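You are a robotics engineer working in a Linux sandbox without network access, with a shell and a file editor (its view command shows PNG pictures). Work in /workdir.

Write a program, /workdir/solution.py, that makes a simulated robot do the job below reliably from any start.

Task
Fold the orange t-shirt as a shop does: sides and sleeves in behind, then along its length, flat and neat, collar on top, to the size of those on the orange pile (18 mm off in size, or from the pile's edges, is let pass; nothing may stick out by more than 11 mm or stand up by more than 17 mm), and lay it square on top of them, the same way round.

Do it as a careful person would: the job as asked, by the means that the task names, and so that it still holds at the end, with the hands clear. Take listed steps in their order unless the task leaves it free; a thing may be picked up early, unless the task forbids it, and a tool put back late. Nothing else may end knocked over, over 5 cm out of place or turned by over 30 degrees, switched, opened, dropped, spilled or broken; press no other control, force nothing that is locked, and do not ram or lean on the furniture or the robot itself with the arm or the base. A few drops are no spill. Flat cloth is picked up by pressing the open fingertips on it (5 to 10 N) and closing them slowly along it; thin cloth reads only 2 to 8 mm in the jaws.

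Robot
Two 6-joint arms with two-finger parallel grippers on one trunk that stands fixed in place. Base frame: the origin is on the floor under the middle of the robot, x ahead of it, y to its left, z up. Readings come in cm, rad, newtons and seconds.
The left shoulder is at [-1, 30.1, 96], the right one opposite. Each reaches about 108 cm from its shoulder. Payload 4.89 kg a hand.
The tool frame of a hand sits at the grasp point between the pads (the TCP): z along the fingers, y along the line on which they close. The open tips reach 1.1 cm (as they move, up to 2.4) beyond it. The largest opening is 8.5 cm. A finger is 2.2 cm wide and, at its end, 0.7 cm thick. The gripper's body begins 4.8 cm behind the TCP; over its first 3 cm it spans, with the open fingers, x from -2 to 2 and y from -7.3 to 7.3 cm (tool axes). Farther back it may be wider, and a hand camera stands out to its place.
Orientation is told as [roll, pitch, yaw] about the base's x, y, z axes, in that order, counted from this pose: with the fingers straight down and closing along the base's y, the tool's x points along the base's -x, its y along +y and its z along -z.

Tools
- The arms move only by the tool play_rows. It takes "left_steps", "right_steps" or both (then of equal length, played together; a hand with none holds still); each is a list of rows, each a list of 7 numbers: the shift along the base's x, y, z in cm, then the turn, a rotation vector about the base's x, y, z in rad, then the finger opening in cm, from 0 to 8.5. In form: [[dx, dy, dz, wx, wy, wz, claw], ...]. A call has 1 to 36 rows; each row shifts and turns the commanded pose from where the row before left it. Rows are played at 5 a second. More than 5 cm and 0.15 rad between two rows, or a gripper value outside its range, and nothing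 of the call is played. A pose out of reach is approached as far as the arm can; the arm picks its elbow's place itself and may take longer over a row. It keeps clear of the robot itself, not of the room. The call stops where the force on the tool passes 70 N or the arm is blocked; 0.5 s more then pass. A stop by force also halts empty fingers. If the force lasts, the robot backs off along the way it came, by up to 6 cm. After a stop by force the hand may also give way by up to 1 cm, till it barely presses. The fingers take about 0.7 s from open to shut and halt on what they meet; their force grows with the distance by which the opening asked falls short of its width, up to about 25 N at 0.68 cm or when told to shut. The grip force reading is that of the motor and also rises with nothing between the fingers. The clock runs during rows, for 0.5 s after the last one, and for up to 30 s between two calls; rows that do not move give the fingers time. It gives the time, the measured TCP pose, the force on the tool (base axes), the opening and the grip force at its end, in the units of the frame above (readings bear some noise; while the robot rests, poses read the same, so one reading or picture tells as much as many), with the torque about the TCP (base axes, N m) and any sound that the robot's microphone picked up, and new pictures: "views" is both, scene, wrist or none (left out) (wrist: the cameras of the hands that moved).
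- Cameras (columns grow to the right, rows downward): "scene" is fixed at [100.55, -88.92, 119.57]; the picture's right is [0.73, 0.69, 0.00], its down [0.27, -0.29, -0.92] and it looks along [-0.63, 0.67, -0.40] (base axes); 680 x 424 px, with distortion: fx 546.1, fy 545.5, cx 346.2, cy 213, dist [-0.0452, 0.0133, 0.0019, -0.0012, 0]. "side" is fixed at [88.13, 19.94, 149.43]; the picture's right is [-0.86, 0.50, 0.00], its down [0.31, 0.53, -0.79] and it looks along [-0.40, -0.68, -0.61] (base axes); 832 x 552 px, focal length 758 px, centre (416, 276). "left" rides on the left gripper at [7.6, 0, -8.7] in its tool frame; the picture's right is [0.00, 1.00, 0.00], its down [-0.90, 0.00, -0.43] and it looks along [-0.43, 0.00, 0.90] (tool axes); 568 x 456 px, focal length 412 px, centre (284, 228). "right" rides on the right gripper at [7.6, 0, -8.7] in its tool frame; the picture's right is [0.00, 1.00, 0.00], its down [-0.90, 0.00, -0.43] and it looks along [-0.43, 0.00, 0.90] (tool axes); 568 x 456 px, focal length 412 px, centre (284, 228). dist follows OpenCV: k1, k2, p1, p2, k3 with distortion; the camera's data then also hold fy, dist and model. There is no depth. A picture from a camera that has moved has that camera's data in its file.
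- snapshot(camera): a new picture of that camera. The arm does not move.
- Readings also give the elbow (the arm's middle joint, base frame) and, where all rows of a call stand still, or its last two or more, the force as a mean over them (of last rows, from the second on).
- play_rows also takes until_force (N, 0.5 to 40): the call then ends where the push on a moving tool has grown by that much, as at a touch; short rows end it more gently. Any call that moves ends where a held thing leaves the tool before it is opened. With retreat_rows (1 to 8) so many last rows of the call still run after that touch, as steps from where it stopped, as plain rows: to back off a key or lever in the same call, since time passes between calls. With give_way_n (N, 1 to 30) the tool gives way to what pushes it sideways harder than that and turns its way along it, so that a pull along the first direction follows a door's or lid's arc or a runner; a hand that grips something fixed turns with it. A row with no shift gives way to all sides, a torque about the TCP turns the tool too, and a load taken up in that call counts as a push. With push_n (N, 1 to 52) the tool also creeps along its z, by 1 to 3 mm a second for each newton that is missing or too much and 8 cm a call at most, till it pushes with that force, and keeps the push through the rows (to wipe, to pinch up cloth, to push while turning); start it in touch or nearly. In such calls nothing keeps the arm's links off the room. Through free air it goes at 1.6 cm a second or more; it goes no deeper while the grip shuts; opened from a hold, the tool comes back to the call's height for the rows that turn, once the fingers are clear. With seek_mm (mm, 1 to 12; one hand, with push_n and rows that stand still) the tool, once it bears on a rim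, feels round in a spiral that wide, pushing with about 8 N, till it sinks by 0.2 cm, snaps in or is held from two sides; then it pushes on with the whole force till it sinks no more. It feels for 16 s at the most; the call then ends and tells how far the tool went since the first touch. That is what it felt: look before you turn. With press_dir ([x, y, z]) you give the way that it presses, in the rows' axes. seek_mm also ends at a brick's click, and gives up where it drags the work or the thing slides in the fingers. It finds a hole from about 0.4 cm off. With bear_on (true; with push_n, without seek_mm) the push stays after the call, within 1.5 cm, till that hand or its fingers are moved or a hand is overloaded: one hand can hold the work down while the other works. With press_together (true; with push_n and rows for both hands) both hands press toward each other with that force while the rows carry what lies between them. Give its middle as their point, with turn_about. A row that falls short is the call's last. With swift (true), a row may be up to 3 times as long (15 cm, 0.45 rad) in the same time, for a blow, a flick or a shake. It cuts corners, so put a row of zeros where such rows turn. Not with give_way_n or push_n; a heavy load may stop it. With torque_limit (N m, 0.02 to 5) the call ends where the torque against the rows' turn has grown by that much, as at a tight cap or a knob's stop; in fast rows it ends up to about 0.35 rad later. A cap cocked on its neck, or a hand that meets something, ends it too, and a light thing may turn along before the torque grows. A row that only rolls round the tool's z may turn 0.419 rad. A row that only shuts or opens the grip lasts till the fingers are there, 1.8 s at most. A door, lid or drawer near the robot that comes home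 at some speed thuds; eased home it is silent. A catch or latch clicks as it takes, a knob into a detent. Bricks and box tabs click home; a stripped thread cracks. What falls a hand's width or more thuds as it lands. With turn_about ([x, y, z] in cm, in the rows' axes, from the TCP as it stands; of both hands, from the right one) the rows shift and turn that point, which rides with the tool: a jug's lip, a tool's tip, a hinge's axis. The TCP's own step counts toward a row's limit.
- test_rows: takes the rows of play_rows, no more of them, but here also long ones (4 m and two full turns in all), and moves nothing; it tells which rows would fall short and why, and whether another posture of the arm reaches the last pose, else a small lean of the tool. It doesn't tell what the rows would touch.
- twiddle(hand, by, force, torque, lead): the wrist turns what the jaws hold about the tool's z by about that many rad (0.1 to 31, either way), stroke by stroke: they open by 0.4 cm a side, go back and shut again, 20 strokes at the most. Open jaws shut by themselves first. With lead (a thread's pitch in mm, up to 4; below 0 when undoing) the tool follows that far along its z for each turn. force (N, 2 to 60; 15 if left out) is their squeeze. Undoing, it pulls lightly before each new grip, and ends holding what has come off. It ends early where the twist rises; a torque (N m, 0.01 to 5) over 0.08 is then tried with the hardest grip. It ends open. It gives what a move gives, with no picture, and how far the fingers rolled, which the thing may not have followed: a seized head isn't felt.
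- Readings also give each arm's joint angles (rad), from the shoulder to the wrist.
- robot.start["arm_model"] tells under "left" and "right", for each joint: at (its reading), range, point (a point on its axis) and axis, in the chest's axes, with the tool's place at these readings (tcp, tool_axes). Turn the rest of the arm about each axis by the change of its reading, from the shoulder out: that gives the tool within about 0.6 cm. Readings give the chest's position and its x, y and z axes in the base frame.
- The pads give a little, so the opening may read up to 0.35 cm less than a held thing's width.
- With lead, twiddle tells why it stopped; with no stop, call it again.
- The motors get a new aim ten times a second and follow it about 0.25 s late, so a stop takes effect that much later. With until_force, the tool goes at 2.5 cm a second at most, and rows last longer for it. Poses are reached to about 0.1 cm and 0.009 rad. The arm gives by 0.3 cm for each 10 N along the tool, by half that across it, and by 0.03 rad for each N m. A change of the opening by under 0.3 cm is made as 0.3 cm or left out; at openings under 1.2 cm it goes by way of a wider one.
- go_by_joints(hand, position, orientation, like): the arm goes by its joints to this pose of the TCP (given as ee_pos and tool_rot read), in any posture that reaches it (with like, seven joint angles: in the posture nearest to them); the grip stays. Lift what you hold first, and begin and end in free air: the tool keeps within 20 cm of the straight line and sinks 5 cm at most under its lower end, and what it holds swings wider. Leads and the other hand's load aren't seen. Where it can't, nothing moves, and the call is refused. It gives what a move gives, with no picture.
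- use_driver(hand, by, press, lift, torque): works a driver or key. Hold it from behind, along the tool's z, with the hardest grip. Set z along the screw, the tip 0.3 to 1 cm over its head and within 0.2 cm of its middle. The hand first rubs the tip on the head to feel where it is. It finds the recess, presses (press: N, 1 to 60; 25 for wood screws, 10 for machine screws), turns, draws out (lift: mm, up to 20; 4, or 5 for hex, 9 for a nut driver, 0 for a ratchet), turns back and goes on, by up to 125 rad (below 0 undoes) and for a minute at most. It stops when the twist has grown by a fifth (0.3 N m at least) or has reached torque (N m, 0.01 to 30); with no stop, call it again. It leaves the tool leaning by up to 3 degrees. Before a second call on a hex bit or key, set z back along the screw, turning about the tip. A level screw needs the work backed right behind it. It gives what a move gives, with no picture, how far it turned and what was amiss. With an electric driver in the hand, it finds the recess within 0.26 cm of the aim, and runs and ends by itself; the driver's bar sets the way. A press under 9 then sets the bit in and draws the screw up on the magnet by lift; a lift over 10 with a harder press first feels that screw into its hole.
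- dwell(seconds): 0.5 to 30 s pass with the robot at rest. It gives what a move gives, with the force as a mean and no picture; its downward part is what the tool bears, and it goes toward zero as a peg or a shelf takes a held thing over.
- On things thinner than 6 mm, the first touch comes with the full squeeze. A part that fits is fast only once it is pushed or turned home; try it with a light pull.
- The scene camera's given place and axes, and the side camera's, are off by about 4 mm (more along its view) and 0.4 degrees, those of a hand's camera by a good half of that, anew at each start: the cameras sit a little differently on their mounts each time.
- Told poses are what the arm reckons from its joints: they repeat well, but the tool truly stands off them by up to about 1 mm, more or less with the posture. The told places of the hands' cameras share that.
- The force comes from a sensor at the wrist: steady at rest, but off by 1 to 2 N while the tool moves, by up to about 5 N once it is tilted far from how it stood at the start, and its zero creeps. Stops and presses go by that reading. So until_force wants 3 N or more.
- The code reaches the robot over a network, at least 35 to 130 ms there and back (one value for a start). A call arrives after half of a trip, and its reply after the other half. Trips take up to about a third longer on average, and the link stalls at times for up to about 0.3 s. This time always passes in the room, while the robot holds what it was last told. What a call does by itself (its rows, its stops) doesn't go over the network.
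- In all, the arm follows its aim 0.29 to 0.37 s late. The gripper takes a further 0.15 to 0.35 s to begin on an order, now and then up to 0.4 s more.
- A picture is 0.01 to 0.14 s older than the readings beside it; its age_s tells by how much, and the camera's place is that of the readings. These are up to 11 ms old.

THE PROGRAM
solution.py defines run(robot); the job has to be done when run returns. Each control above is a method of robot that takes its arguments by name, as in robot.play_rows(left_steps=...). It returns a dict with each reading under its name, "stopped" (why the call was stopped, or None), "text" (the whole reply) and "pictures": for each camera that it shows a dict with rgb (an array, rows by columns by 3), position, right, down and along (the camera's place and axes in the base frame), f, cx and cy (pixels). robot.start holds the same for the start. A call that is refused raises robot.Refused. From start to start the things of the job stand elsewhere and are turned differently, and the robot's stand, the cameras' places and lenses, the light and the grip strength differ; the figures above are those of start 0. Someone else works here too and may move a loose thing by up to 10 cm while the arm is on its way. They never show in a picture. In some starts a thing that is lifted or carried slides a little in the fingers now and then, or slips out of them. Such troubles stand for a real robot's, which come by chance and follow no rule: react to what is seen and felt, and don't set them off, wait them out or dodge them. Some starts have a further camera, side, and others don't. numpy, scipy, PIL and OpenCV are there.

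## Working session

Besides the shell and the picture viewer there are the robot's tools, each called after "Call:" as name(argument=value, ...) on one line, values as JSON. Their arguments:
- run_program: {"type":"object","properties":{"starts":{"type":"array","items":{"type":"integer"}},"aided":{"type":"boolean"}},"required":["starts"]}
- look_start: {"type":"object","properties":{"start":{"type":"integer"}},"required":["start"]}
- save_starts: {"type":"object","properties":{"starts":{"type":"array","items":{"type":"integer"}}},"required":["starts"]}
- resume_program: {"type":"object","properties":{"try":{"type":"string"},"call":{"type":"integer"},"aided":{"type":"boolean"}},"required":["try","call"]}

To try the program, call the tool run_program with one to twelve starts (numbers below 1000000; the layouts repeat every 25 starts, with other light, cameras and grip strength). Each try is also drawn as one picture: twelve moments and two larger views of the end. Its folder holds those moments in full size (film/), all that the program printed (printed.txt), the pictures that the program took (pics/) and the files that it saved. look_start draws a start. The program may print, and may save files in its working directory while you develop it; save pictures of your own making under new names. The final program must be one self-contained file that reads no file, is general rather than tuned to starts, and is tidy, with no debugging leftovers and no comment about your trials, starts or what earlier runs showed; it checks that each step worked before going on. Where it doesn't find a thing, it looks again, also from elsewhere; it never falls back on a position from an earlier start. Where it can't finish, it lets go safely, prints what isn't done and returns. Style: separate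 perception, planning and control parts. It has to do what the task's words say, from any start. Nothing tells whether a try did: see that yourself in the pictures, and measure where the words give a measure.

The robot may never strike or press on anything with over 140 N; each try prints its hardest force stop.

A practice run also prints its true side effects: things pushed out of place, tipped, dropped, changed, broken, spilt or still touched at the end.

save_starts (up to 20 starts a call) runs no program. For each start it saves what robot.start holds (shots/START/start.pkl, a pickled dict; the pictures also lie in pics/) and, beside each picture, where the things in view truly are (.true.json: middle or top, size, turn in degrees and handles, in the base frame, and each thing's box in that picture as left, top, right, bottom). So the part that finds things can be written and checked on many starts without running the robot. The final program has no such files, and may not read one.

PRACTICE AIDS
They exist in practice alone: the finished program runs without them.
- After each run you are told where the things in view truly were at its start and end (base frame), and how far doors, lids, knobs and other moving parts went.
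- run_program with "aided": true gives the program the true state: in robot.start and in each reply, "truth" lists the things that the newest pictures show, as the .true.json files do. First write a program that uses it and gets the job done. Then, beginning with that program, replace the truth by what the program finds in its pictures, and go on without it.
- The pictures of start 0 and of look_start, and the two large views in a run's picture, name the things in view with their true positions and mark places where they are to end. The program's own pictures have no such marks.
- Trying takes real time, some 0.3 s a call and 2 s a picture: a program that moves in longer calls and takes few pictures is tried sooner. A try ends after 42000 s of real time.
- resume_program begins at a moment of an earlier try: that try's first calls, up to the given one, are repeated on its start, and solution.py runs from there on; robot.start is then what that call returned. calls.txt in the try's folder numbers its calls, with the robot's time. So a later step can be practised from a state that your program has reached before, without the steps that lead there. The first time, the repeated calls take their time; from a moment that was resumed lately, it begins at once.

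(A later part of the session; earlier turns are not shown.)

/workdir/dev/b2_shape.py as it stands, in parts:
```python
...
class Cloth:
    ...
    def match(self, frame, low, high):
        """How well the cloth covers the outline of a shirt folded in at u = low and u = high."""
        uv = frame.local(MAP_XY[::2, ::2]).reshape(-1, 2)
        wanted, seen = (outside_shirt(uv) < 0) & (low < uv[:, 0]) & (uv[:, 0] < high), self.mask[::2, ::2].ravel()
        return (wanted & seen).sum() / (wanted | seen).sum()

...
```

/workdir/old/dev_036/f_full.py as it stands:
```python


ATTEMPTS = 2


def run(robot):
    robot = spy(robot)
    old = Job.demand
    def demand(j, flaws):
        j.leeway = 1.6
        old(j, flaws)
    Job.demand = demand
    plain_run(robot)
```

```bash
cd /workdir && cat dev/d_job.py dev/x_debug.py dev/f_full.py; ls tools
```

```text
# ---------------------------------------------------------------- the job
ATTEMPTS, MOVES, OPENING_MOVES, PATTING_ROUNDS = 15, 80, 14, 3


class Job:
    """Looks, plans and acts in turn, and checks what each step has brought."""

    def __init__(self, robot):
        self.arms = Arms(robot)
        self.hands = Hands(self.arms)
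        self.table = self.pile = self.pile_top = self.cloth = self.strip_length = None
        self.moves, self.on_pile = 0, False

    def demand(self, flaws):
        """Stops the attempt at the worst flaw, if that is too bad. It grows less strict as the moves run out."""
        worst = max(flaws, key=flaws.get)
        if flaws[worst] > np.interp(self.moves, (0.3 * MOVES, MOVES), (1.0, 1.4)):
            raise Mishap(worst)

    def overview(self, shift=0.0):
        z = self.hands.table_z
        places = {hand: (42, y + shift, z + 55) for hand, y in self.hands.lanes.items()}
        return TopView(self.hands.photograph(places, 48) + self.hands.photograph(places, 76), z + 0.5)

    def survey(self):
        """Finds the table, the pile and the heaped shirt."""
        for shift in (0, -9, 9):
            view = self.overview(shift)
            blobs = sorted(view.blobs()[:2], key=pile_likeness)
            if len(blobs) == 2 and pile_likeness(blobs[1]) > 0.85:
                break
        else:
            raise Mishap("the shirt and the pile can't be made out")
        heap = points_of(blobs[0]).mean(0)
        near, far, left = table_bounds(view, heap)
        near = near or points_of(view.seen)[:, 0].min() + 8
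        self.table = Table(self.hands.table_z, near, far or near + 70, left or self.hands.lanes["left"] + 40)
        self.table.z = self.hands.table_z = self.hands.feel("left", bare_spot(view, self.table, ARM_BASE["left"] + (45, -15)))
        self.pile = box_round(blobs[1])
        self.pile_top = self.hands.feel("right", self.pile.frame.origin)
        self.find_pile()
        self.look(heap)

    def relief(self):
        """The heights of what lies on the pile."""
        x, y = self.pile.frame.origin
        places = [(x - 4, y + 10), (x - 13, y + 3), (x - 4, y - 6)]
        pictures = [self.hands.photograph({"right": at_height(place, self.table.z + 40)}, x + 6)[0] for place in places]
        return Relief(pictures, self.pile.frame, self.pile_top - 4, self.pile_top + 6)

    def view_pile(self, z):
        """The view from above the pile and the cloth that is nearest to its place."""
        x, y = middle = self.pile.frame.origin
        view = TopView(self.hands.photograph({"right": (x - 2, y, self.table.z + 40)}, x + 5), z)
        blobs = view.blobs()
        if not blobs:
            raise Mishap("the pile is out of sight")
        return view, min(blobs, key=lambda blob: distance(points_of(blob), middle).min())

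    def find_pile(self):
        """Measures the pile anew; returns whether it was seen clear of other cloth."""
        for _ in range(3):
            view, blob = self.view_pile(self.pile_top - 1.2)
            if pile_likeness(blob) < 0.85:
                return False
            before, self.pile = self.pile, folded_shirt_box(view, blob)
            if distance(before.frame.origin, self.pile.frame.origin) < 3:
                break
        return True

    def look(self, middle, height=0.5):
        """Takes the loose shirt in from above."""
        z = self.table.z
        for _ in range(3):
            places = {hand: (middle[0] - 3, SIDE[hand] * max(SIDE[hand] * middle[1] + 15, -8), z + 48) for hand in HANDS}
            view = TopView(self.hands.photograph(places, middle[0] - 6) + self.hands.photograph(places, middle[0] + 10), z + height)
            if view.misses(self.pile):
                self.hands.make_way("left")
                self.find_pile()
            pile = self.pile.outside(MAP_XY) < 3
            blobs = view.blobs(pile) or self.overview().blobs(pile)
            if not blobs:
                raise Mishap("the shirt is out of sight")
            self.cloth = Cloth(view, blobs[0])
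            if view.shows_all_of(blobs[0]):
                return
            middle = self.cloth.middle

    def make(self, move):
        self.moves += 1
        self.hands.perform(move)

    def perform(self, move):
        """Makes a move on the table and looks at what has come of it."""
        self.make(move)
        self.look(move.outcome, move.height)

    def free_place(self):
        return np.array([self.table.near + 22, self.pile.frame.origin[1] + 48])

    def width(self):
        """The width to fold to, which allows for the bulge of the folds."""
        return self.pile.size[0] - 0.4

    def locate(self, up, low, high):
        """The frame of the shirt, which must be neatly folded in at u = low and u = high."""
        frame = self.cloth.locate(up, low, high)
        self.demand(long_flaws(self.cloth, frame, low, high))
        return frame

    def fold_first_side(self):
        """Takes the shirt up and lays it down till it is flat, then folds one side in behind. Returns that move."""
        done, failed = [], []
        for _ in range(OPENING_MOVES):
            move = opening_move(self.cloth, self.width(), self.table, self.pile, done, failed)
            try:
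                self.perform(move)
                if move.name == "crease":
                    return move
                done, failed = [*done, move], []
            except Mishap as mishap:
                done, failed = done if isinstance(mishap, EmptyPinch) else [], [*failed, move]
                self.hands.put_down(self.free_place())
                self.look(self.cloth.middle)
        raise Mishap("the shirt would not lie flat")

    def fold_second_side(self, first):
        """Folds the other side and its sleeve in behind; the shirt lies face down for that."""
        line = np.sign(first.release.way @ normal_of(first.up)) * self.width() / 2
        frame = self.locate(first.up, *sorted((line, -line * np.inf)))
        move = side_fold(self.cloth, frame, -line, self.table)
        self.perform(move)
        return move

    def fold_length(self, second):
        """Folds the shirt along its length, which brings the collar on top."""
        strip = self.locate(second.up, -self.width() / 2, self.width() / 2)
        self.strip_length = self.cloth.extent(strip, 1, 1, 0, 8)
        move = length_fold(self.cloth, strip, self.table)
        self.perform(move)
        return move

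    def stack(self, fold):
        """Lays the folded shirt on the pile."""
        package = self.cloth.box(fold.up)
        self.demand(package_flaws(self.cloth, package, self.pile.size, self.strip_length))
        self.hands.make_way("left")
        if not self.find_pile():
            raise Mishap("the pile can't be measured")
        self.on_pile = True
        self.make(stack_move(self.cloth, package, self.pile, self.pile_top, self.table))

    def insist(self, step, previous):
        """Does a step that follows a move; if its pinch catches nothing, looks again and does it anew."""
        try:
            return step(previous)
        except EmptyPinch:
            self.hands.put_down(self.free_place())
            self.look(self.cloth.middle, previous.height)
            return step(previous)

    def smooth(self):
        """Pats down what stands up on the pile, and inspects the shirt there."""
        self.hands.make_way("left")
        relief = self.relief()
        for _ in range(PATTING_ROUNDS):
            peaks = relief.peaks(flat_level(relief, self.pile_top) + 0.75)
            if not peaks or peaks[0][2] > self.pile_top + 5.5:
                break
            self.hands.pat("right", peaks[:5], angle_of(self.pile.frame.up))
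            relief = self.relief()
        self.demand(stack_flaws(Cloth(*self.view_pile(self.pile_top + 1.3)), relief, self.pile, self.pile_top))

    def start_over(self):
        """Gets the shirt back on the table and finds it."""
        self.hands.put_down(self.free_place())
        if self.on_pile:
            self.hands.make_way("left")
            spot = self.relief().spot_above(self.pile_top + 0.6)
            if spot is not None:
                self.make(unstack_move(spot[:2], spot[2] - 1.5 - self.table.z, self.table, self.pile))
            self.on_pile = False
        self.look(self.free_place())

    def attempt(self):
        if self.cloth:
            self.start_over()
        else:
            self.survey()
        move = self.fold_first_side()
        for step in (self.fold_second_side, self.fold_length, self.stack):
            move = self.insist(step, move)
        self.smooth()

    def do(self):
        """Returns what is not done, or None."""
        for number in range(1, ATTEMPTS + 1):
            try:
                return self.attempt()
            except Mishap as mishap:
                print(f"Attempt {number} fell short: {mishap}.")
                if number == ATTEMPTS or self.moves >= MOVES:
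                    return str(mishap)

    def finish(self):
        """Leaves the hands empty and clear."""
        with contextlib.suppress(Mishap):
            if self.cloth:
                self.hands.put_down(self.free_place())
            self.hands.make_way(*HANDS)


def run(robot):
    job = Job(robot)
    undone = job.do()
    job.finish()
    print(f"The shirt is not folded on the pile as asked: {undone}." if undone else "The shirt lies folded on the pile.")


import time


class Spy:
    """Development wrapper: logs every call."""
    def __init__(s, robot):
        s.r = robot; s.start = robot.start; s.t0 = time.time(); s.n = 0; s.truth = robot.start.get('truth'); s.Refused = robot.Refused; s.k = 0
        s.f = open('log.txt', 'w')
    def note(s, *a):
        print(*a, file=s.f, flush=True)
    def __getattr__(s, name):
        def call(**k):
            res = getattr(s.r, name)(**k); s.n += 1
            if res.get('truth'): s.truth = res['truth']
            if name == 'snapshot': s.note(f"#{s.n} snap {k['camera']}")
            elif name == 'test_rows': s.note(f"#{s.n} test", res['text'][:200])
            elif 'clock' in res:
                hs = [h for h in HANDS if h + '_steps' in k] or HANDS
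                opts = {a: b for a, b in k.items() if not a.endswith('_steps')}
                s.note(f"#{s.n} [{time.time()-s.t0:.0f}s] t={res['clock']} n={len(k.get(hs[0]+'_steps',[]))}", opts or '', res['stopped'] or '',
                       *[f"{h[0].upper()}{np.round(res[h+'_ee_pos'],1).tolist()} {np.round(res[h+'_tool_rot'],2).tolist()} F{res[h+'_contact_force']} o{res[h+'_opening']} g{res[h+'_grip_force']}".replace(', ', ',') for h in hs],
                       *[l for l in res['text'].split('\n') if 'short' in l or 'sound' in l])
            return res
        return call
    def shirt(s):
        return next((t for t in s.truth or [] if t['name'] == 'orange t-shirt'), None)
    def show(s, view, name, marks=(), lines=(), mask=None):
        im = np.ascontiguousarray(view.rgb[..., ::-1])
        s.k += 1
        cv2.imwrite(f'raw{s.k:02d}_{name}.png', im)
        t = s.shirt()
        if t:
            for p, l in zip(t['own_corners'] + [t['neck']], ['H', 'h', 'S', 's', 'N']):
                cv2.circle(im, s.px(p), 2, (255, 0, 0), -1); cv2.putText(im, l, s.px(p), 0, .45, (255, 0, 0), 1)
            s.note('  truth', s.k, name, {a: t[a] for a in ('own_corners', 'neck', 'top_z', 'lies_open', 'corners')})
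        s.last = (f'top{s.k:02d}_{name}.png', im)
        s.add(marks, lines)
    def px(s, p):
        return tuple(int(round(float(c))) for c in xy_to_cell(np.asarray(p)[:2])[::-1])
    def add(s, marks=(), lines=(), colour=(255, 255, 0)):
        name, im = s.last
        for p in marks: cv2.circle(im, s.px(p), 4, (0, 255, 0), 1)
        for l in lines: cv2.polylines(im, [np.array([s.px(p) for p in l])], False, colour, 1)
        cv2.imwrite(name, im)


def dense(P, n=12):
    return np.vstack([a + (b - a) * np.linspace(0, 1, n)[:, None] for a, b in zip(P, np.roll(P, -1, 0))])


def spy(robot):
    global SPY
    SPY = Spy(robot); SPY.step = 'survey'; SPY.piles = None; SPY.view = None

    def hook(cls, name, before=None, after=None):
        old = getattr(cls, name)
        def new(self, *a, **k):
            if before: before(self, *a, **k)
            r = old(self, *a, **k)
            if after: after(self, r, *a, **k)
            return r
        setattr(cls, name, new)

    def viewed(v, *a, **k):
        SPY.view = v
        piles = [(t['centre'][:2], t['yaw']) for t in SPY.truth or [] if t['name'].startswith('folded')]
        if piles and piles != SPY.piles: SPY.note('  TRUEPILE', piles); SPY.piles = piles

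    def looked(j, r, *a, **k):
        spreading = SPY.step in ('ends', 'cuffs', 'side', 'hem')
        if spreading:
            flat, cr = j.cloth.drapes; d = flat if flat.match > cr[0].match - .02 else cr[0]
        SPY.show(SPY.view, SPY.step.replace(' ', ''), lines=[d.place(dense(OUTLINE))] if spreading else [])
        SPY.note('  LOOK', SPY.k, SPY.step, 'area', round(j.cloth.mask.sum() * CELL ** 2), *(('flat', round(flat.match, 3), 'creased', round(cr[0].match, 3), 'face_up', j.cloth.face_up(d), 'FLAT' if j.cloth.flat_frame else '') if spreading else ()))

    def moving(h, move):
        SPY.step = move.name
        SPY.note('MOVE', move.name, {n: (g.xy.round(1).tolist(), move.lay[n][-1][0].round(1).tolist()) for n, g in move.grasps.items()}, 'way', np.round(move.release.way, 2), 'slack', round(move.slack, 1))
        if hasattr(SPY, 'last'):
            SPY.add(lines=[np.array([g.xy + normal_of(g.ridge) * g.opening / 2, g.xy - normal_of(g.ridge) * g.opening / 2, g.xy, g.xy + g.ridge]) - np.array(g.sweep) * g.opening / 2 for g in move.grasps.values()], colour=(0, 255, 0))

    def locating(j, up, low, high):
        c = j.cloth; f = c.locate(up, low, high)
        SPY.note('  LOCATE', f.origin.round(1), round(np.degrees(angle_of(f.up)), 1), 'match', round(c.match(f, low, high), 3))
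        for sg in (1, -1): SPY.note('    side', sg, c.profile(f, 0, sg, range(2, 45, 4)).round(1).tolist())
        for sg in (1, -1): SPY.note('    end', sg, c.profile(f, 1, sg, range(-9, 10, 3)).round(1).tolist())
        SPY.add(lines=[f.world(np.clip(dense(OUTLINE), (low, -9), (high, 99)))])

    def relieved(j, r):
        SPY.rk = SPY.__dict__.get('rk', 0) + 1
        paint = cv2.applyColorMap(np.clip((r.z - r.top() + 2.5) / 4.5 * 255, 0, 255).astype(np.uint8), cv2.COLORMAP_TURBO) * r.known[..., None]
        rgb = r.laid([np.asarray(p['rgb']) for p in r.pictures], np.where(r.known, r.z, r.top() - 1))[1][..., ::-1]
        cv2.imwrite(f'relief{SPY.rk:02d}_{SPY.step.replace(" ", "")}.png', np.hstack([a.swapaxes(0, 1)[::-1, ::-1] for a in (rgb, paint)]))
        SPY.note('  RELIEF', SPY.rk, 'top', round(r.top(), 2), 'peaks', [(j.pile.frame.local(p[:2]).round().tolist(), round(float(p[2]), 1)) for p in r.peaks(r.top() + .6)], 'known', round(r.known.sum() * r.STEP ** 2), 'true top', (SPY.shirt() or {}).get('top_z'))

    def piled(j, r, z):
        if SPY.step == 'stack':
            pile = j.pile
            SPY.show(r[0], 'placed', lines=[pile.frame.world(np.array([(1, 1), (1, -1), (-1, -1), (-1, 1), (1, 1)]) * pile.size / 2)])
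            report_box(Cloth(*r), pile)
            t = SPY.shirt()
            if t: SPY.note('  TRUE corners in pile frame', pile.frame.local(np.array(t['corners'])[:, :2]).round(1).tolist(), 'neck', pile.frame.local(t['neck'][:2]).round(1), t['neck'][2], 'top', t['top_z'])

    def failing(h, place):
        import sys
        SPY.note('PUTDOWN', sys.exc_info()[1])

    hook(TopView, '__init__', after=viewed)
    hook(Job, 'locate', before=locating); hook(Job, 'look', after=looked); hook(Job, 'relief', after=relieved); hook(Job, 'view_pile', after=piled)
    hook(Job, 'demand', before=lambda j, flaws: SPY.note('  DEMAND', j.moves, {k: round(float(v), 2) for k, v in flaws.items()}))
    hook(Job, 'find_pile', after=lambda j, r: SPY.note('  PILE', r, j.pile.frame.origin.round(1), round(np.degrees(angle_of(j.pile.frame.up)) - 90, 1), j.pile.size.round(1), 'top', round(j.pile_top, 2), j.table))
    hook(Cloth, 'box', after=lambda c, b, up: report_box(c, b))
    hook(Hands, 'perform', before=moving); hook(Hands, 'put_down', before=failing)
    return SPY


def report_box(c, b):
    f = b.frame
    SPY.note('  BOX', f.origin.round(1), round(np.degrees(angle_of(f.up)), 1), b.size.round(1))
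    for sg in (1, -1): SPY.note('    side', sg, c.profile(f, 0, sg, range(-10, 11, 2)).round(1).tolist())
    for sg in (1, -1): SPY.note('    end', sg, c.profile(f, 1, sg, range(-9, 10, 3)).round(1).tolist())


plain_run = run


MOVES = 24


def run(robot):
    robot = spy(robot)
    old = Job.demand
    def demand(j, flaws):
        n, j.moves = j.moves, 0
        try: old(j, flaws)
        finally: j.moves = n
    Job.demand = demand
    plain_run(robot)
clear_fit.py
cmp.py
endview.py
fit_test.py
layouts.py
mock.py
montage_starts.py
peeks.py
pinchstats.py
plan_test.py
policy_test.py
sel.py
seq.sh
st2.py
st3.py
stackcheck.py
stereo.py
tops.py
vz.py
zoom.py
```

```bash
cd /workdir && cat tools/seq.sh; cat tools/sel.py; cat tools/tops.py; for d in runs/037_*; do echo "== $d"; grep -E "^MOVE|DEMAND|PUTDOWN|TRUE corners" $d/log.txt | sed -E "s/^MOVE ([a-z ]+) \{.*/\1/" | cut -c1-220 | awk '{ if ($0 ~ /^[a-z]/) printf "%s, ", $0; else print "\n"$0 }'; echo; done
```

```text
#!/bin/sh
for r in "$@"; do echo "== $r"; grep -E "^MOVE|LOOK|PUTDOWN|DEMAND" $r/log.txt | awk '/^MOVE/{printf "%s ", $2} /LOOK/{ if ($6=="flat") printf "(%s f%s c%s %s %s) ", $2,$7,$9,substr($11,1,1),$12; else if ($3!="string") printf "(%s) ",$2} /PUTDOWN/{printf "!PUT[%s] ", $3} END{print ""}'; done
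import sys; sys.path.insert(0,'tools')
from vz import *
# usage: sel.py cols height files...  : crops round the shirt
cols,h=int(sys.argv[1]),int(sys.argv[2]); ims=[]
for f in sys.argv[3:]:
    im=cv2.imread(f)[...,::-1]
    if im.shape[:2]==(448,832):
        r_,g_=im[...,0].astype(int),im[...,1].astype(int); m=(r_-g_>0.25*(r_+g_))&(r_>40)
        n,lab,st,ce=cv2.connectedComponentsWithStats(m.astype(np.uint8))
        ok=[i for i in range(1,n) if st[i,4]>2500]
        i=min(ok,key=lambda i:ce[i,0]); c=int(np.clip(st[i,0]+st[i,2]/2-130,0,832-260)); r=int(np.clip(st[i,1]+st[i,3]/2-130,0,448-260))
        im=cv2.resize(im[r:r+260,c:c+260],None,fx=2,fy=2,interpolation=cv2.INTER_CUBIC)
    ims.append(label(im,f.split('/')[1][:3]+' '+f.split('/')[1][9:]+' '+os.path.basename(f)[3:-4]))
save('view/m.jpg',tile(ims,cols,h))
import sys; sys.path.insert(0,'tools')
from vz import *
# usage: tops.py pattern cols height runs...
pat,cols,h=sys.argv[1],int(sys.argv[2]),int(sys.argv[3]); ims=[]
for r in sys.argv[4:]:
    fs=sorted(f for p in pat.split(',') for f in glob.glob(f'{r}/{p}.png'))
    row=[]
    for f in fs:
        im=cv2.imread(f)[...,::-1]
        if im.shape[:2]==(448,832):
            r_,g_=im[...,0].astype(int),im[...,1].astype(int); m=(r_-g_>0.25*(r_+g_))&(r_>40)
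            n,lab,st,ce=cv2.connectedComponentsWithStats(m.astype(np.uint8))
            ok=[i for i in range(1,n) if st[i,4]>2500]
            c=int(min(ce[i,0] for i in ok)) if ok else 400
            c=int(np.clip(c-170,0,832-340)); im=im[80:440,c:c+340]
        row.append(label(im,os.path.basename(r.rstrip('/')).split('_')[1][5:]+' '+os.path.basename(f)[3:-4]))
    ims+=row
    if len(sys.argv)>5 and len(fs)>1: ims+=[np.zeros((360,340,3),np.uint8)]*(-len(row)%cols)
save('view/m.jpg',tile(ims,cols,h))
== runs/037_start176
string, string, ends, hem, hem, crease, 
  DEMAND 0 {'the outline is wrong': 0.67, 'the hem is crooked': 0.08, 'the right side is uneven': 0.41, 'the left fold is crooked': 0.34}
side fold, 
  DEMAND 0 {'the outline is wrong': 0.49, 'the hem is crooked': 0.46, 'the right fold is crooked': 0.39, 'the left fold is crooked': 0.51}
length fold, 
  DEMAND 0 {'the size is wrong': 0.3, 'the shoulders miss the hem': 0.25, 'a side is crooked': 0.57, "the front isn't on top": 0.15}
stack, 
  TRUE corners in pile frame [[1.6, -14.2], [-8.8, 8.5], [6.6, 11.5], [19.7, -9.5]] neck [ 2.  10.1] 78.3 top 81.4

  DEMAND 0 {'it sticks out': 4.47, 'it leaves the pile bare': 3.2, 'it stands up': 2.07, "the front isn't on top": 0.15}

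PUTDOWN None
string, string, ends, 
PUTDOWN the shirt slipped out
string, ends, string, ends, hem, crease, 
  DEMAND 0 {'the outline is wrong': 0.51, 'the hem is crooked': 0.62, 'the right fold is crooked': 0.23, 'the left side is uneven': 0.35}
side fold, 
  DEMAND 0 {'the outline is wrong': 0.46, 'the hem is crooked': 0.4, 'the right fold is crooked': 0.58, 'the left fold is crooked': 0.47}
length fold, 
  DEMAND 0 {'the size is wrong': 0.94, 'the shoulders miss the hem': 1.07, 'a side is crooked': 0.39, "the front isn't on top": 0.27}

PUTDOWN None
string, string, ends, hem, hem, side, crease, 
  DEMAND 0 {'the outline is wrong': 0.59, 'the hem is crooked': 0.21, 'the right side is uneven': 0.58, 'the left fold is crooked': 0.59}
side fold, 
  DEMAND 0 {'the outline is wrong': 0.37, 'the hem is crooked': 0.64, 'the right fold is crooked': 0.3, 'the left fold is crooked': 0.23}
length fold, 
  DEMAND 0 {'the size is wrong': 0.58, 'the shoulders miss the hem': 0.77, 'a side is crooked': 0.68, "the front isn't on top": 0.21}
stack, 
  TRUE corners in pile frame [[-11.7, -11.0], [-11.1, 11.0], [9.9, 11.3], [9.6, -11.8]] neck [0.  9.9] 79.7 top 80.9

  DEMAND 0 {'it sticks out': 0.93, 'it leaves the pile bare': 0.0, 'it stands up': 0.52, "the front isn't on top": 0.24}

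PUTDOWN None

== runs/037_start178
string, ends, string, ends, hem, crease, 
  DEMAND 0 {'the outline is wrong': 0.63, 'the hem is crooked': 0.13, 'the right fold is crooked': 0.4, 'the left side is uneven': 0.31}
side fold, 
  DEMAND 0 {'the outline is wrong': 0.47, 'the hem is crooked': 0.5, 'the right fold is crooked': 0.47, 'the left fold is crooked': 0.32}
length fold, 
  DEMAND 0 {'the size is wrong': 0.43, 'the shoulders miss the hem': 0.65, 'a side is crooked': 0.27, "the front isn't on top": 0.27}
stack, 
  TRUE corners in pile frame [[-5.7, -14.9], [-10.3, 9.3], [10.4, 12.4], [13.2, -9.0]] neck [-2.4  5.7] 79.1 top 83.6

  DEMAND 0 {'it sticks out': 1.89, 'it leaves the pile bare': 0.35, 'it stands up': 2.67, "the front isn't on top": 0.54}

PUTDOWN None
string, 
PUTDOWN None

PUTDOWN None

PUTDOWN None

PUTDOWN None

PUTDOWN None

PUTDOWN None

PUTDOWN None

PUTDOWN None

PUTDOWN None

PUTDOWN None

PUTDOWN None

PUTDOWN None

PUTDOWN None

PUTDOWN None

== runs/037_start181
string, ends, hem, 
PUTDOWN the shirt slipped out
string, ends, cuffs, hem, cuffs, hem, side, 
PUTDOWN stopped in row 23 (right hand): the arm was blocked (forearm on something outside); the commanded pose is now the measured one
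cuffs, hem, crease, 
  DEMAND 0 {'the outline is wrong': 0.72, 'the hem is crooked': 0.32, 'the right fold is crooked': 0.32, 'the left side is uneven': 0.58}
side fold, 
  DEMAND 0 {'the outline is wrong': 0.4, 'the hem is crooked': 0.59, 'the right fold is crooked': 0.38, 'the left fold is crooked': 0.39}
length fold, 
PUTDOWN a pinch caught nothing

  DEMAND 0 {'the outline is wrong': 0.33, 'the hem is crooked': 0.66, 'the right fold is crooked': 0.3, 'the left fold is crooked': 0.72}
length fold, 
  DEMAND 0 {'the size is wrong': 3.02, 'the shoulders miss the hem': 1.85, 'a side is crooked': 4.46, "the front isn't on top": 0.23}

PUTDOWN None
string, ends, cuffs, hem, hem, crease, 
  DEMAND 0 {'the outline is wrong': 0.46, 'the hem is crooked': 0.7, 'the right side is uneven': 0.41, 'the left fold is crooked': 0.3}
side fold, 
  DEMAND 0 {'the outline is wrong': 0.38, 'the hem is crooked': 0.84, 'the right fold is crooked': 1.06, 'the left fold is crooked': 0.25}

PUTDOWN None
cuffs, hem, hem, crease, 
  DEMAND 0 {'the outline is wrong': 0.65, 'the hem is crooked': 0.19, 'the right side is uneven': 0.49, 'the left fold is crooked': 0.3}
side fold, 
  DEMAND 0 {'the outline is wrong': 0.42, 'the hem is crooked': 1.11, 'the right fold is crooked': 0.26, 'the left fold is crooked': 0.55}

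PUTDOWN None

== runs/037_start183
string, ends, string, ends, string, ends, 
PUTDOWN the shirt slipped out
string, ends, hem, hem, crease, 
  DEMAND 0 {'the outline is wrong': 0.71, 'the hem is crooked': 0.11, 'the right fold is crooked': 0.22, 'the left side is uneven': 0.76}
side fold, 
  DEMAND 0 {'the outline is wrong': 0.4, 'the hem is crooked': 0.47, 'the right fold is crooked': 0.26, 'the left fold is crooked': 0.36}
length fold, 
  DEMAND 0 {'the size is wrong': 0.19, 'the shoulders miss the hem': 0.26, 'a side is crooked': 0.44, "the front isn't on top": 0.2}
stack, 
  TRUE corners in pile frame [[-9.9, -11.1], [-9.8, 11.2], [10.7, 10.9], [11.2, -11.2]] neck [-3.2 10. ] 80.2 top 81.1

  DEMAND 0 {'it sticks out': 0.73, 'it leaves the pile bare': 0.0, 'it stands up': 0.52, "the front isn't on top": 0.22}

PUTDOWN None

== runs/037_start187
string, ends, string, ends, side, crease, 
  DEMAND 0 {'the outline is wrong': 0.53, 'the hem is crooked': 0.94, 'the right fold is crooked': 0.16, 'the left side is uneven': 0.26}
side fold, 
  DEMAND 0 {'the outline is wrong': 0.4, 'the hem is crooked': 0.83, 'the right fold is crooked': 0.46, 'the left fold is crooked': 0.42}
length fold, 
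  DEMAND 0 {'the size is wrong': 0.84, 'the shoulders miss the hem': 1.08, 'a side is crooked': 1.27, "the front isn't on top": 0.39}

PUTDOWN None
string, string, ends, hem, cuffs, hem, side, hem, string, ends, cuffs, side, side, cuffs, 
PUTDOWN None
hem, crease, 
  DEMAND 0 {'the outline is wrong': 1.05, 'the hem is crooked': 2.05, 'the right fold is crooked': 1.55, 'the left side is uneven': 1.32}

PUTDOWN None

== runs/037_start192
string, ends, hem, hem, crease, 
  DEMAND 0 {'the outline is wrong': 0.47, 'the hem is crooked': 0.16, 'the right fold is crooked': 0.46, 'the left side is uneven': 0.49}
side fold, 
  DEMAND 0 {'the outline is wrong': 0.39, 'the hem is crooked': 0.88, 'the right fold is crooked': 0.14, 'the left fold is crooked': 0.62}
length fold, 
  DEMAND 0 {'the size is wrong': 0.91, 'the shoulders miss the hem': 1.22, 'a side is crooked': 0.79, "the front isn't on top": 0.21}

PUTDOWN None
string, string, ends, hem, hem, crease, 
  DEMAND 0 {'the outline is wrong': 0.46, 'the hem is crooked': 0.69, 'the right side is uneven': 0.61, 'the left fold is crooked': 0.68}
side fold, 
  DEMAND 0 {'the outline is wrong': 0.5, 'the hem is crooked': 0.87, 'the right fold is crooked': 0.66, 'the left fold is crooked': 0.98}
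length fold, 
  DEMAND 0 {'the size is wrong': 0.79, 'the shoulders miss the hem': 0.07, 'a side is crooked': 0.82, "the front isn't on top": 0.22}
stack, 
  TRUE corners in pile frame [[-10.6, -11.3], [-10.0, 10.6], [9.9, 10.6], [10.4, -11.0]] neck [-0.2 10.2] 78.9 top 81.6

  DEMAND 0 {'it sticks out': 0.2, 'it leaves the pile bare': 0.0, 'it stands up': 0.52, "the front isn't on top": 0.22}

PUTDOWN None
```

```bash
cd /workdir && cat > tools/lfstats.py <<'EOF'
import re,glob,sys,ast,numpy as np
# length folds: true hem / shoulder positions before and after, in the strip's frame
for d in sorted(glob.glob('runs/0*')):
    if int(d[5:8])<int(sys.argv[1]): continue
    try: L=open(d+'/log.txt').read().split('\n')
    except: continue
    truth=None; frame=None
    for i,l in enumerate(L):
        if l.startswith('  truth'): truth=ast.literal_eval(l[l.index('{'):])
        if l.startswith('  LOCATE'):
            m=re.match(r'\s+LOCATE \[\s*([-\d.]+)\s+([-\d.]+)\s*\] ([-\d.]+)',l); frame=(np.array([float(m[1]),float(m[2])]),np.radians(float(m[3])))
        if l.startswith('MOVE length') and frame:
            mv=ast.literal_eval(l[l.index('{'):l.index('}')+1])
            o,a=frame; up=np.array([np.cos(a),np.sin(a)]); sd=np.array([-up[1],up[0]])
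            loc=lambda p:np.round([(np.array(p[:2])-o)@sd,(np.array(p[:2])-o)@up],1).tolist()
            after=None; calls=[]
            for k in L[i+1:]:
                if k.startswith('  truth'): after=ast.literal_eval(k[k.index('{'):]); num=k.split()[1]; break
                if k.startswith('MOVE') or k.startswith('PUTDOWN'): break
                if k.startswith('#') and 'snap' not in k: calls.append(k)
            if not after: continue
            dem=next((k for k in L[i+1:] if 'DEMAND' in k),'')
            ops=[re.findall(r' o([\d.]+)',c) for c in calls]
            ops=[o_ for o_ in ops if len(o_)==2 and all(float(x)<1.3 for x in o_)]
            print(d[5:],num,'ang',round(np.degrees(a)),'org',o,'open',ops[0] if ops else None,ops[-1] if ops else None)
            print('   grasp',[loc(v[0]) for v in mv.values()],'target',[loc(v[1]) for v in mv.values()])
            print('   before',[loc(p) for p in truth['own_corners']+[truth['neck']]])
            print('   after ',[loc(p) for p in after['own_corners']+[after['neck']]], re.findall(r': ([\d.]+)',dem))
EOF
python3 tools/lfstats.py 33
```

```text
035_start127 8 ang -143 org [69.  16.6] open ['0.24', '0.32'] ['0.24', '0.32']
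   grasp [[-7.7, 42.7], [7.9, 44.4]] target [[-7.8, 4.1], [7.9, 2.6]]
   before [[-7.1, -0.0], [4.1, 0.4], [-5.1, 34.9], [3.2, 36.1], [-0.3, 46.3]]
   after  [[-7.0, -0.5], [3.9, 0.6], [-5.7, 10.6], [3.8, 9.7], [-0.2, 0.7]] ['0.88', '0.62', '0.16']
035_start127 17 ang -147 org [70.2 15.4] open ['0.2', '0.6'] ['0.2', '0.32']
   grasp [[-8.6, 42.5], [8.7, 42.0]] target [[-8.5, 3.2], [8.7, 3.7]]
   before [[-8.7, -0.8], [6.0, 5.6], [-4.4, 36.7], [4.0, 35.1], [-1.2, 45.6]]
   after  [[-9.6, -0.7], [6.0, 4.3], [-4.2, 7.5], [3.3, 11.1], [-0.7, 0.7]] ['0.71', '0.53', '0.18']
035_start129 10 ang 121 org [ 60.3 -12.2] open ['0.27', '0.27'] ['0.27', '0.27']
   grasp [[-8.1, 43.6], [8.0, 43.4]] target [[-8.1, 3.3], [8.0, 3.6]]
   before [[-7.7, -0.3], [3.4, 1.4], [-4.6, 37.8], [4.0, 35.7], [-0.7, 46.6]]
   after  [[-8.1, -0.6], [3.2, 1.4], [-5.0, 8.8], [3.4, 11.9], [0.0, 0.4]] ['0.5', '0.45', '0.16', '0.16']
035_start132 20 ang 129 org [73.3 14.5] open ['0.35', '0.27'] ['0.31', '0.27']
   grasp [[-7.9, 43.5], [8.0, 44.2]] target [[-7.9, 3.8], [8.1, 3.1]]
   before [[-4.7, 0.7], [5.1, 0.2], [-4.8, 36.6], [5.0, 38.4], [1.7, 46.6]]
   after  [[-4.4, 0.4], [4.5, -0.2], [-2.5, 14.3], [4.9, 8.4], [1.2, 0.9]] ['0.36', '0.58', '0.17']
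035_start146 8 ang 126 org [77.4 -3.5] open ['0.32', '0.24'] ['0.32', '0.24']
   grasp [[-8.0, 44.2], [7.5, 44.1]] target [[-8.0, 3.4], [7.4, 3.4]]
   before [[-4.1, 1.9], [5.2, 0.7], [-5.2, 36.5], [4.6, 38.0], [0.9, 47.1]]
   after  [[-4.2, 1.7], [4.3, 0.5], [-4.7, 12.4], [4.2, 8.6], [1.5, 1.2]] ['0.34', '0.28', '0.1', '0.16']
036_start148 11 ang 116 org [80.8 -0.8] open ['0.21', '0.48'] ['0.21', '0.44']
   grasp [[-8.4, 43.9], [8.5, 43.4]] target [[-8.4, 3.1], [8.5, 3.7]]
   before [[-3.1, 0.5], [6.5, 0.4], [-2.0, 36.9], [5.3, 37.8], [-0.6, 47.5]]
   after  [[-2.9, 0.3], [6.9, -0.1], [-1.0, 11.6], [4.9, 7.9], [-0.4, -0.2]] ['0.5', '0.38', '0.15', '0.21']
036_start149 11 ang 125 org [71.3  4.5] open ['0.44', '0.37'] ['0.44', '0.33']
   grasp [[-8.6, 42.7], [8.4, 42.5]] target [[-8.6, 3.3], [8.4, 3.5]]
   before [[-5.0, 0.9], [6.3, -0.6], [-1.2, 33.9], [3.0, 38.2], [0.3, 46.1]]
   after  [[-5.1, 0.8], [6.5, -0.7], [-0.4, 13.1], [2.7, 6.4], [0.4, -0.7]] ['0.5', '0.82', '0.09', '0.19']
036_start155 8 ang 124 org [72.2  4.1] open ['0.24', '0.41'] ['0.24', '0.41']
   grasp [[-7.9, 45.4], [8.3, 43.8]] target [[-7.9, 2.6], [8.4, 4.3]]
   before [[-5.4, 0.2], [8.9, 2.7], [0.1, 38.8], [6.2, 36.2], [-1.4, 46.9]]
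   after  [[-5.7, -0.2], [9.7, 2.1], [-0.7, 8.8], [5.4, 11.2], [-1.8, 1.6]] ['1.5', '0.59', '0.79', '0.16']
037_start176 9 ang 127 org [69.5 -7.1] open ['0.41', '0.36'] ['0.41', '0.36']
   grasp [[-8.5, 43.6], [7.6, 45.1]] target [[-8.5, 4.1], [7.7, 2.6]]
   before [[-5.8, 0.9], [3.5, 2.5], [-4.4, 37.6], [1.1, 35.1], [-2.2, 47.2]]
   after  [[-5.7, 0.6], [3.2, 2.6], [-4.8, 9.0], [0.5, 11.2], [-1.9, 0.7]] ['0.3', '0.25', '0.57', '0.15']
037_start176 21 ang 125 org [76.9 -2.1] open ['0.24', '0.2'] ['0.24', '0.2']
   grasp [[-8.4, 44.0], [8.3, 44.4]] target [[-8.4, 8.6], [8.3, 8.2]]
   before [[-5.0, 0.1], [5.8, 0.4], [-2.6, 34.9], [3.1, 36.4], [1.0, 47.2]]
   after  [[-7.1, 2.7], [4.8, 2.4], [-3.0, 20.9], [1.8, 16.8], [0.6, 6.8]] ['0.94', '1.07', '0.39', '0.27']
037_start176 31 ang 125 org [69.8 -6.4] open ['0.2', '0.32'] ['0.15', '0.32']
   grasp [[-8.3, 43.5], [7.9, 43.8]] target [[-8.2, 3.5], [8.0, 3.2]]
   before [[-8.0, -0.4], [4.1, 1.2], [-6.0, 38.5], [2.9, 36.4], [0.1, 46.9]]
   after  [[-7.6, -3.7], [4.2, -1.3], [-6.6, 6.1], [2.1, 9.9], [0.6, -1.3]] ['0.58', '0.77', '0.68', '0.21']
037_start178 9 ang 120 org [79.4  1.5] open ['0.32', '0.32'] ['0.32', '0.32']
   grasp [[-8.3, 44.1], [8.4, 44.6]] target [[-8.3, 8.6], [8.4, 8.2]]
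   before [[-3.7, 1.6], [6.5, 0.4], [-2.8, 34.5], [3.5, 39.8], [2.3, 47.7]]
   after  [[-3.7, 4.2], [5.9, 3.0], [-2.1, 20.7], [3.7, 12.1], [2.2, 5.0]] ['0.43', '0.65', '0.27', '0.27']
037_start181 17 ang 114 org [89.4 -6.2] open ['0.33', '0.2'] ['0.33', '0.16']
   grasp [[-7.9, 42.5], [7.9, 44.5]] target [[-7.9, 24.4], [7.8, 22.5]]
   before [[-3.6, 1.4], [4.8, -0.6], [-5.6, 35.3], [4.4, 38.3], [2.0, 46.4]]
   after  [[5.7, 17.9], [14.3, 19.0], [-5.5, 35.3], [3.8, 28.6], [1.2, 22.6]] ['3.02', '1.85', '4.46', '0.23']
037_start183 14 ang 129 org [75.5 -1.6] open ['0.29', '0.15'] ['0.29', '0.15']
   grasp [[-8.0, 43.5], [8.0, 45.1]] target [[-8.0, 4.2], [8.1, 2.6]]
   before [[-4.2, 1.0], [3.6, -0.6], [-0.6, 33.4], [3.3, 38.5], [2.8, 46.8]]
   after  [[-4.0, -0.3], [3.5, -2.4], [0.5, 15.3], [4.2, 6.2], [3.6, -0.6]] ['0.19', '0.26', '0.44', '0.2']
037_start187 9 ang -111 org [71.8 52.1] open ['0.41', '0.24'] ['0.32', '0.24']
   grasp [[-8.3, 43.4], [8.1, 42.9]] target [[-8.2, 23.1], [8.1, 23.7]]
   before [[-4.6, -1.0], [6.4, 0.2], [-1.9, 36.7], [5.3, 35.9], [0.0, 47.1]]
   after  [[-7.3, 16.9], [3.8, 17.1], [-1.5, 31.8], [5.6, 30.8], [-0.3, 20.6]] ['0.84', '1.08', '1.27', '0.39']
037_start192 8 ang 120 org [81.9  3. ] open ['0.31', '0.16'] ['0.31', '0.16']
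   grasp [[-8.5, 43.9], [7.6, 43.0]] target [[-8.5, 7.9], [7.6, 8.7]]
   before [[-2.8, 0.4], [6.4, -0.9], [-3.1, 35.7], [4.2, 38.4], [-0.2, 46.7]]
   after  [[-3.2, 3.3], [5.7, 1.9], [-3.0, 22.6], [1.8, 14.8], [0.1, 6.2]] ['0.91', '1.22', '0.79', '0.21']
037_start192 17 ang 115 org [ 68.1 -11.1] open ['0.21', '0.31'] ['0.21', '0.31']
   grasp [[-7.8, 43.4], [7.4, 43.0]] target [[-7.8, 3.3], [7.4, 3.6]]
   before [[-8.3, -0.7], [4.3, 2.4], [-6.5, 34.5], [3.8, 35.1], [-0.1, 46.0]]
   after  [[-7.2, -1.3], [4.3, 1.0], [-6.7, 10.6], [4.4, 11.1], [-0.2, 0.2]] ['0.79', '0.07', '0.82', '0.22']
```

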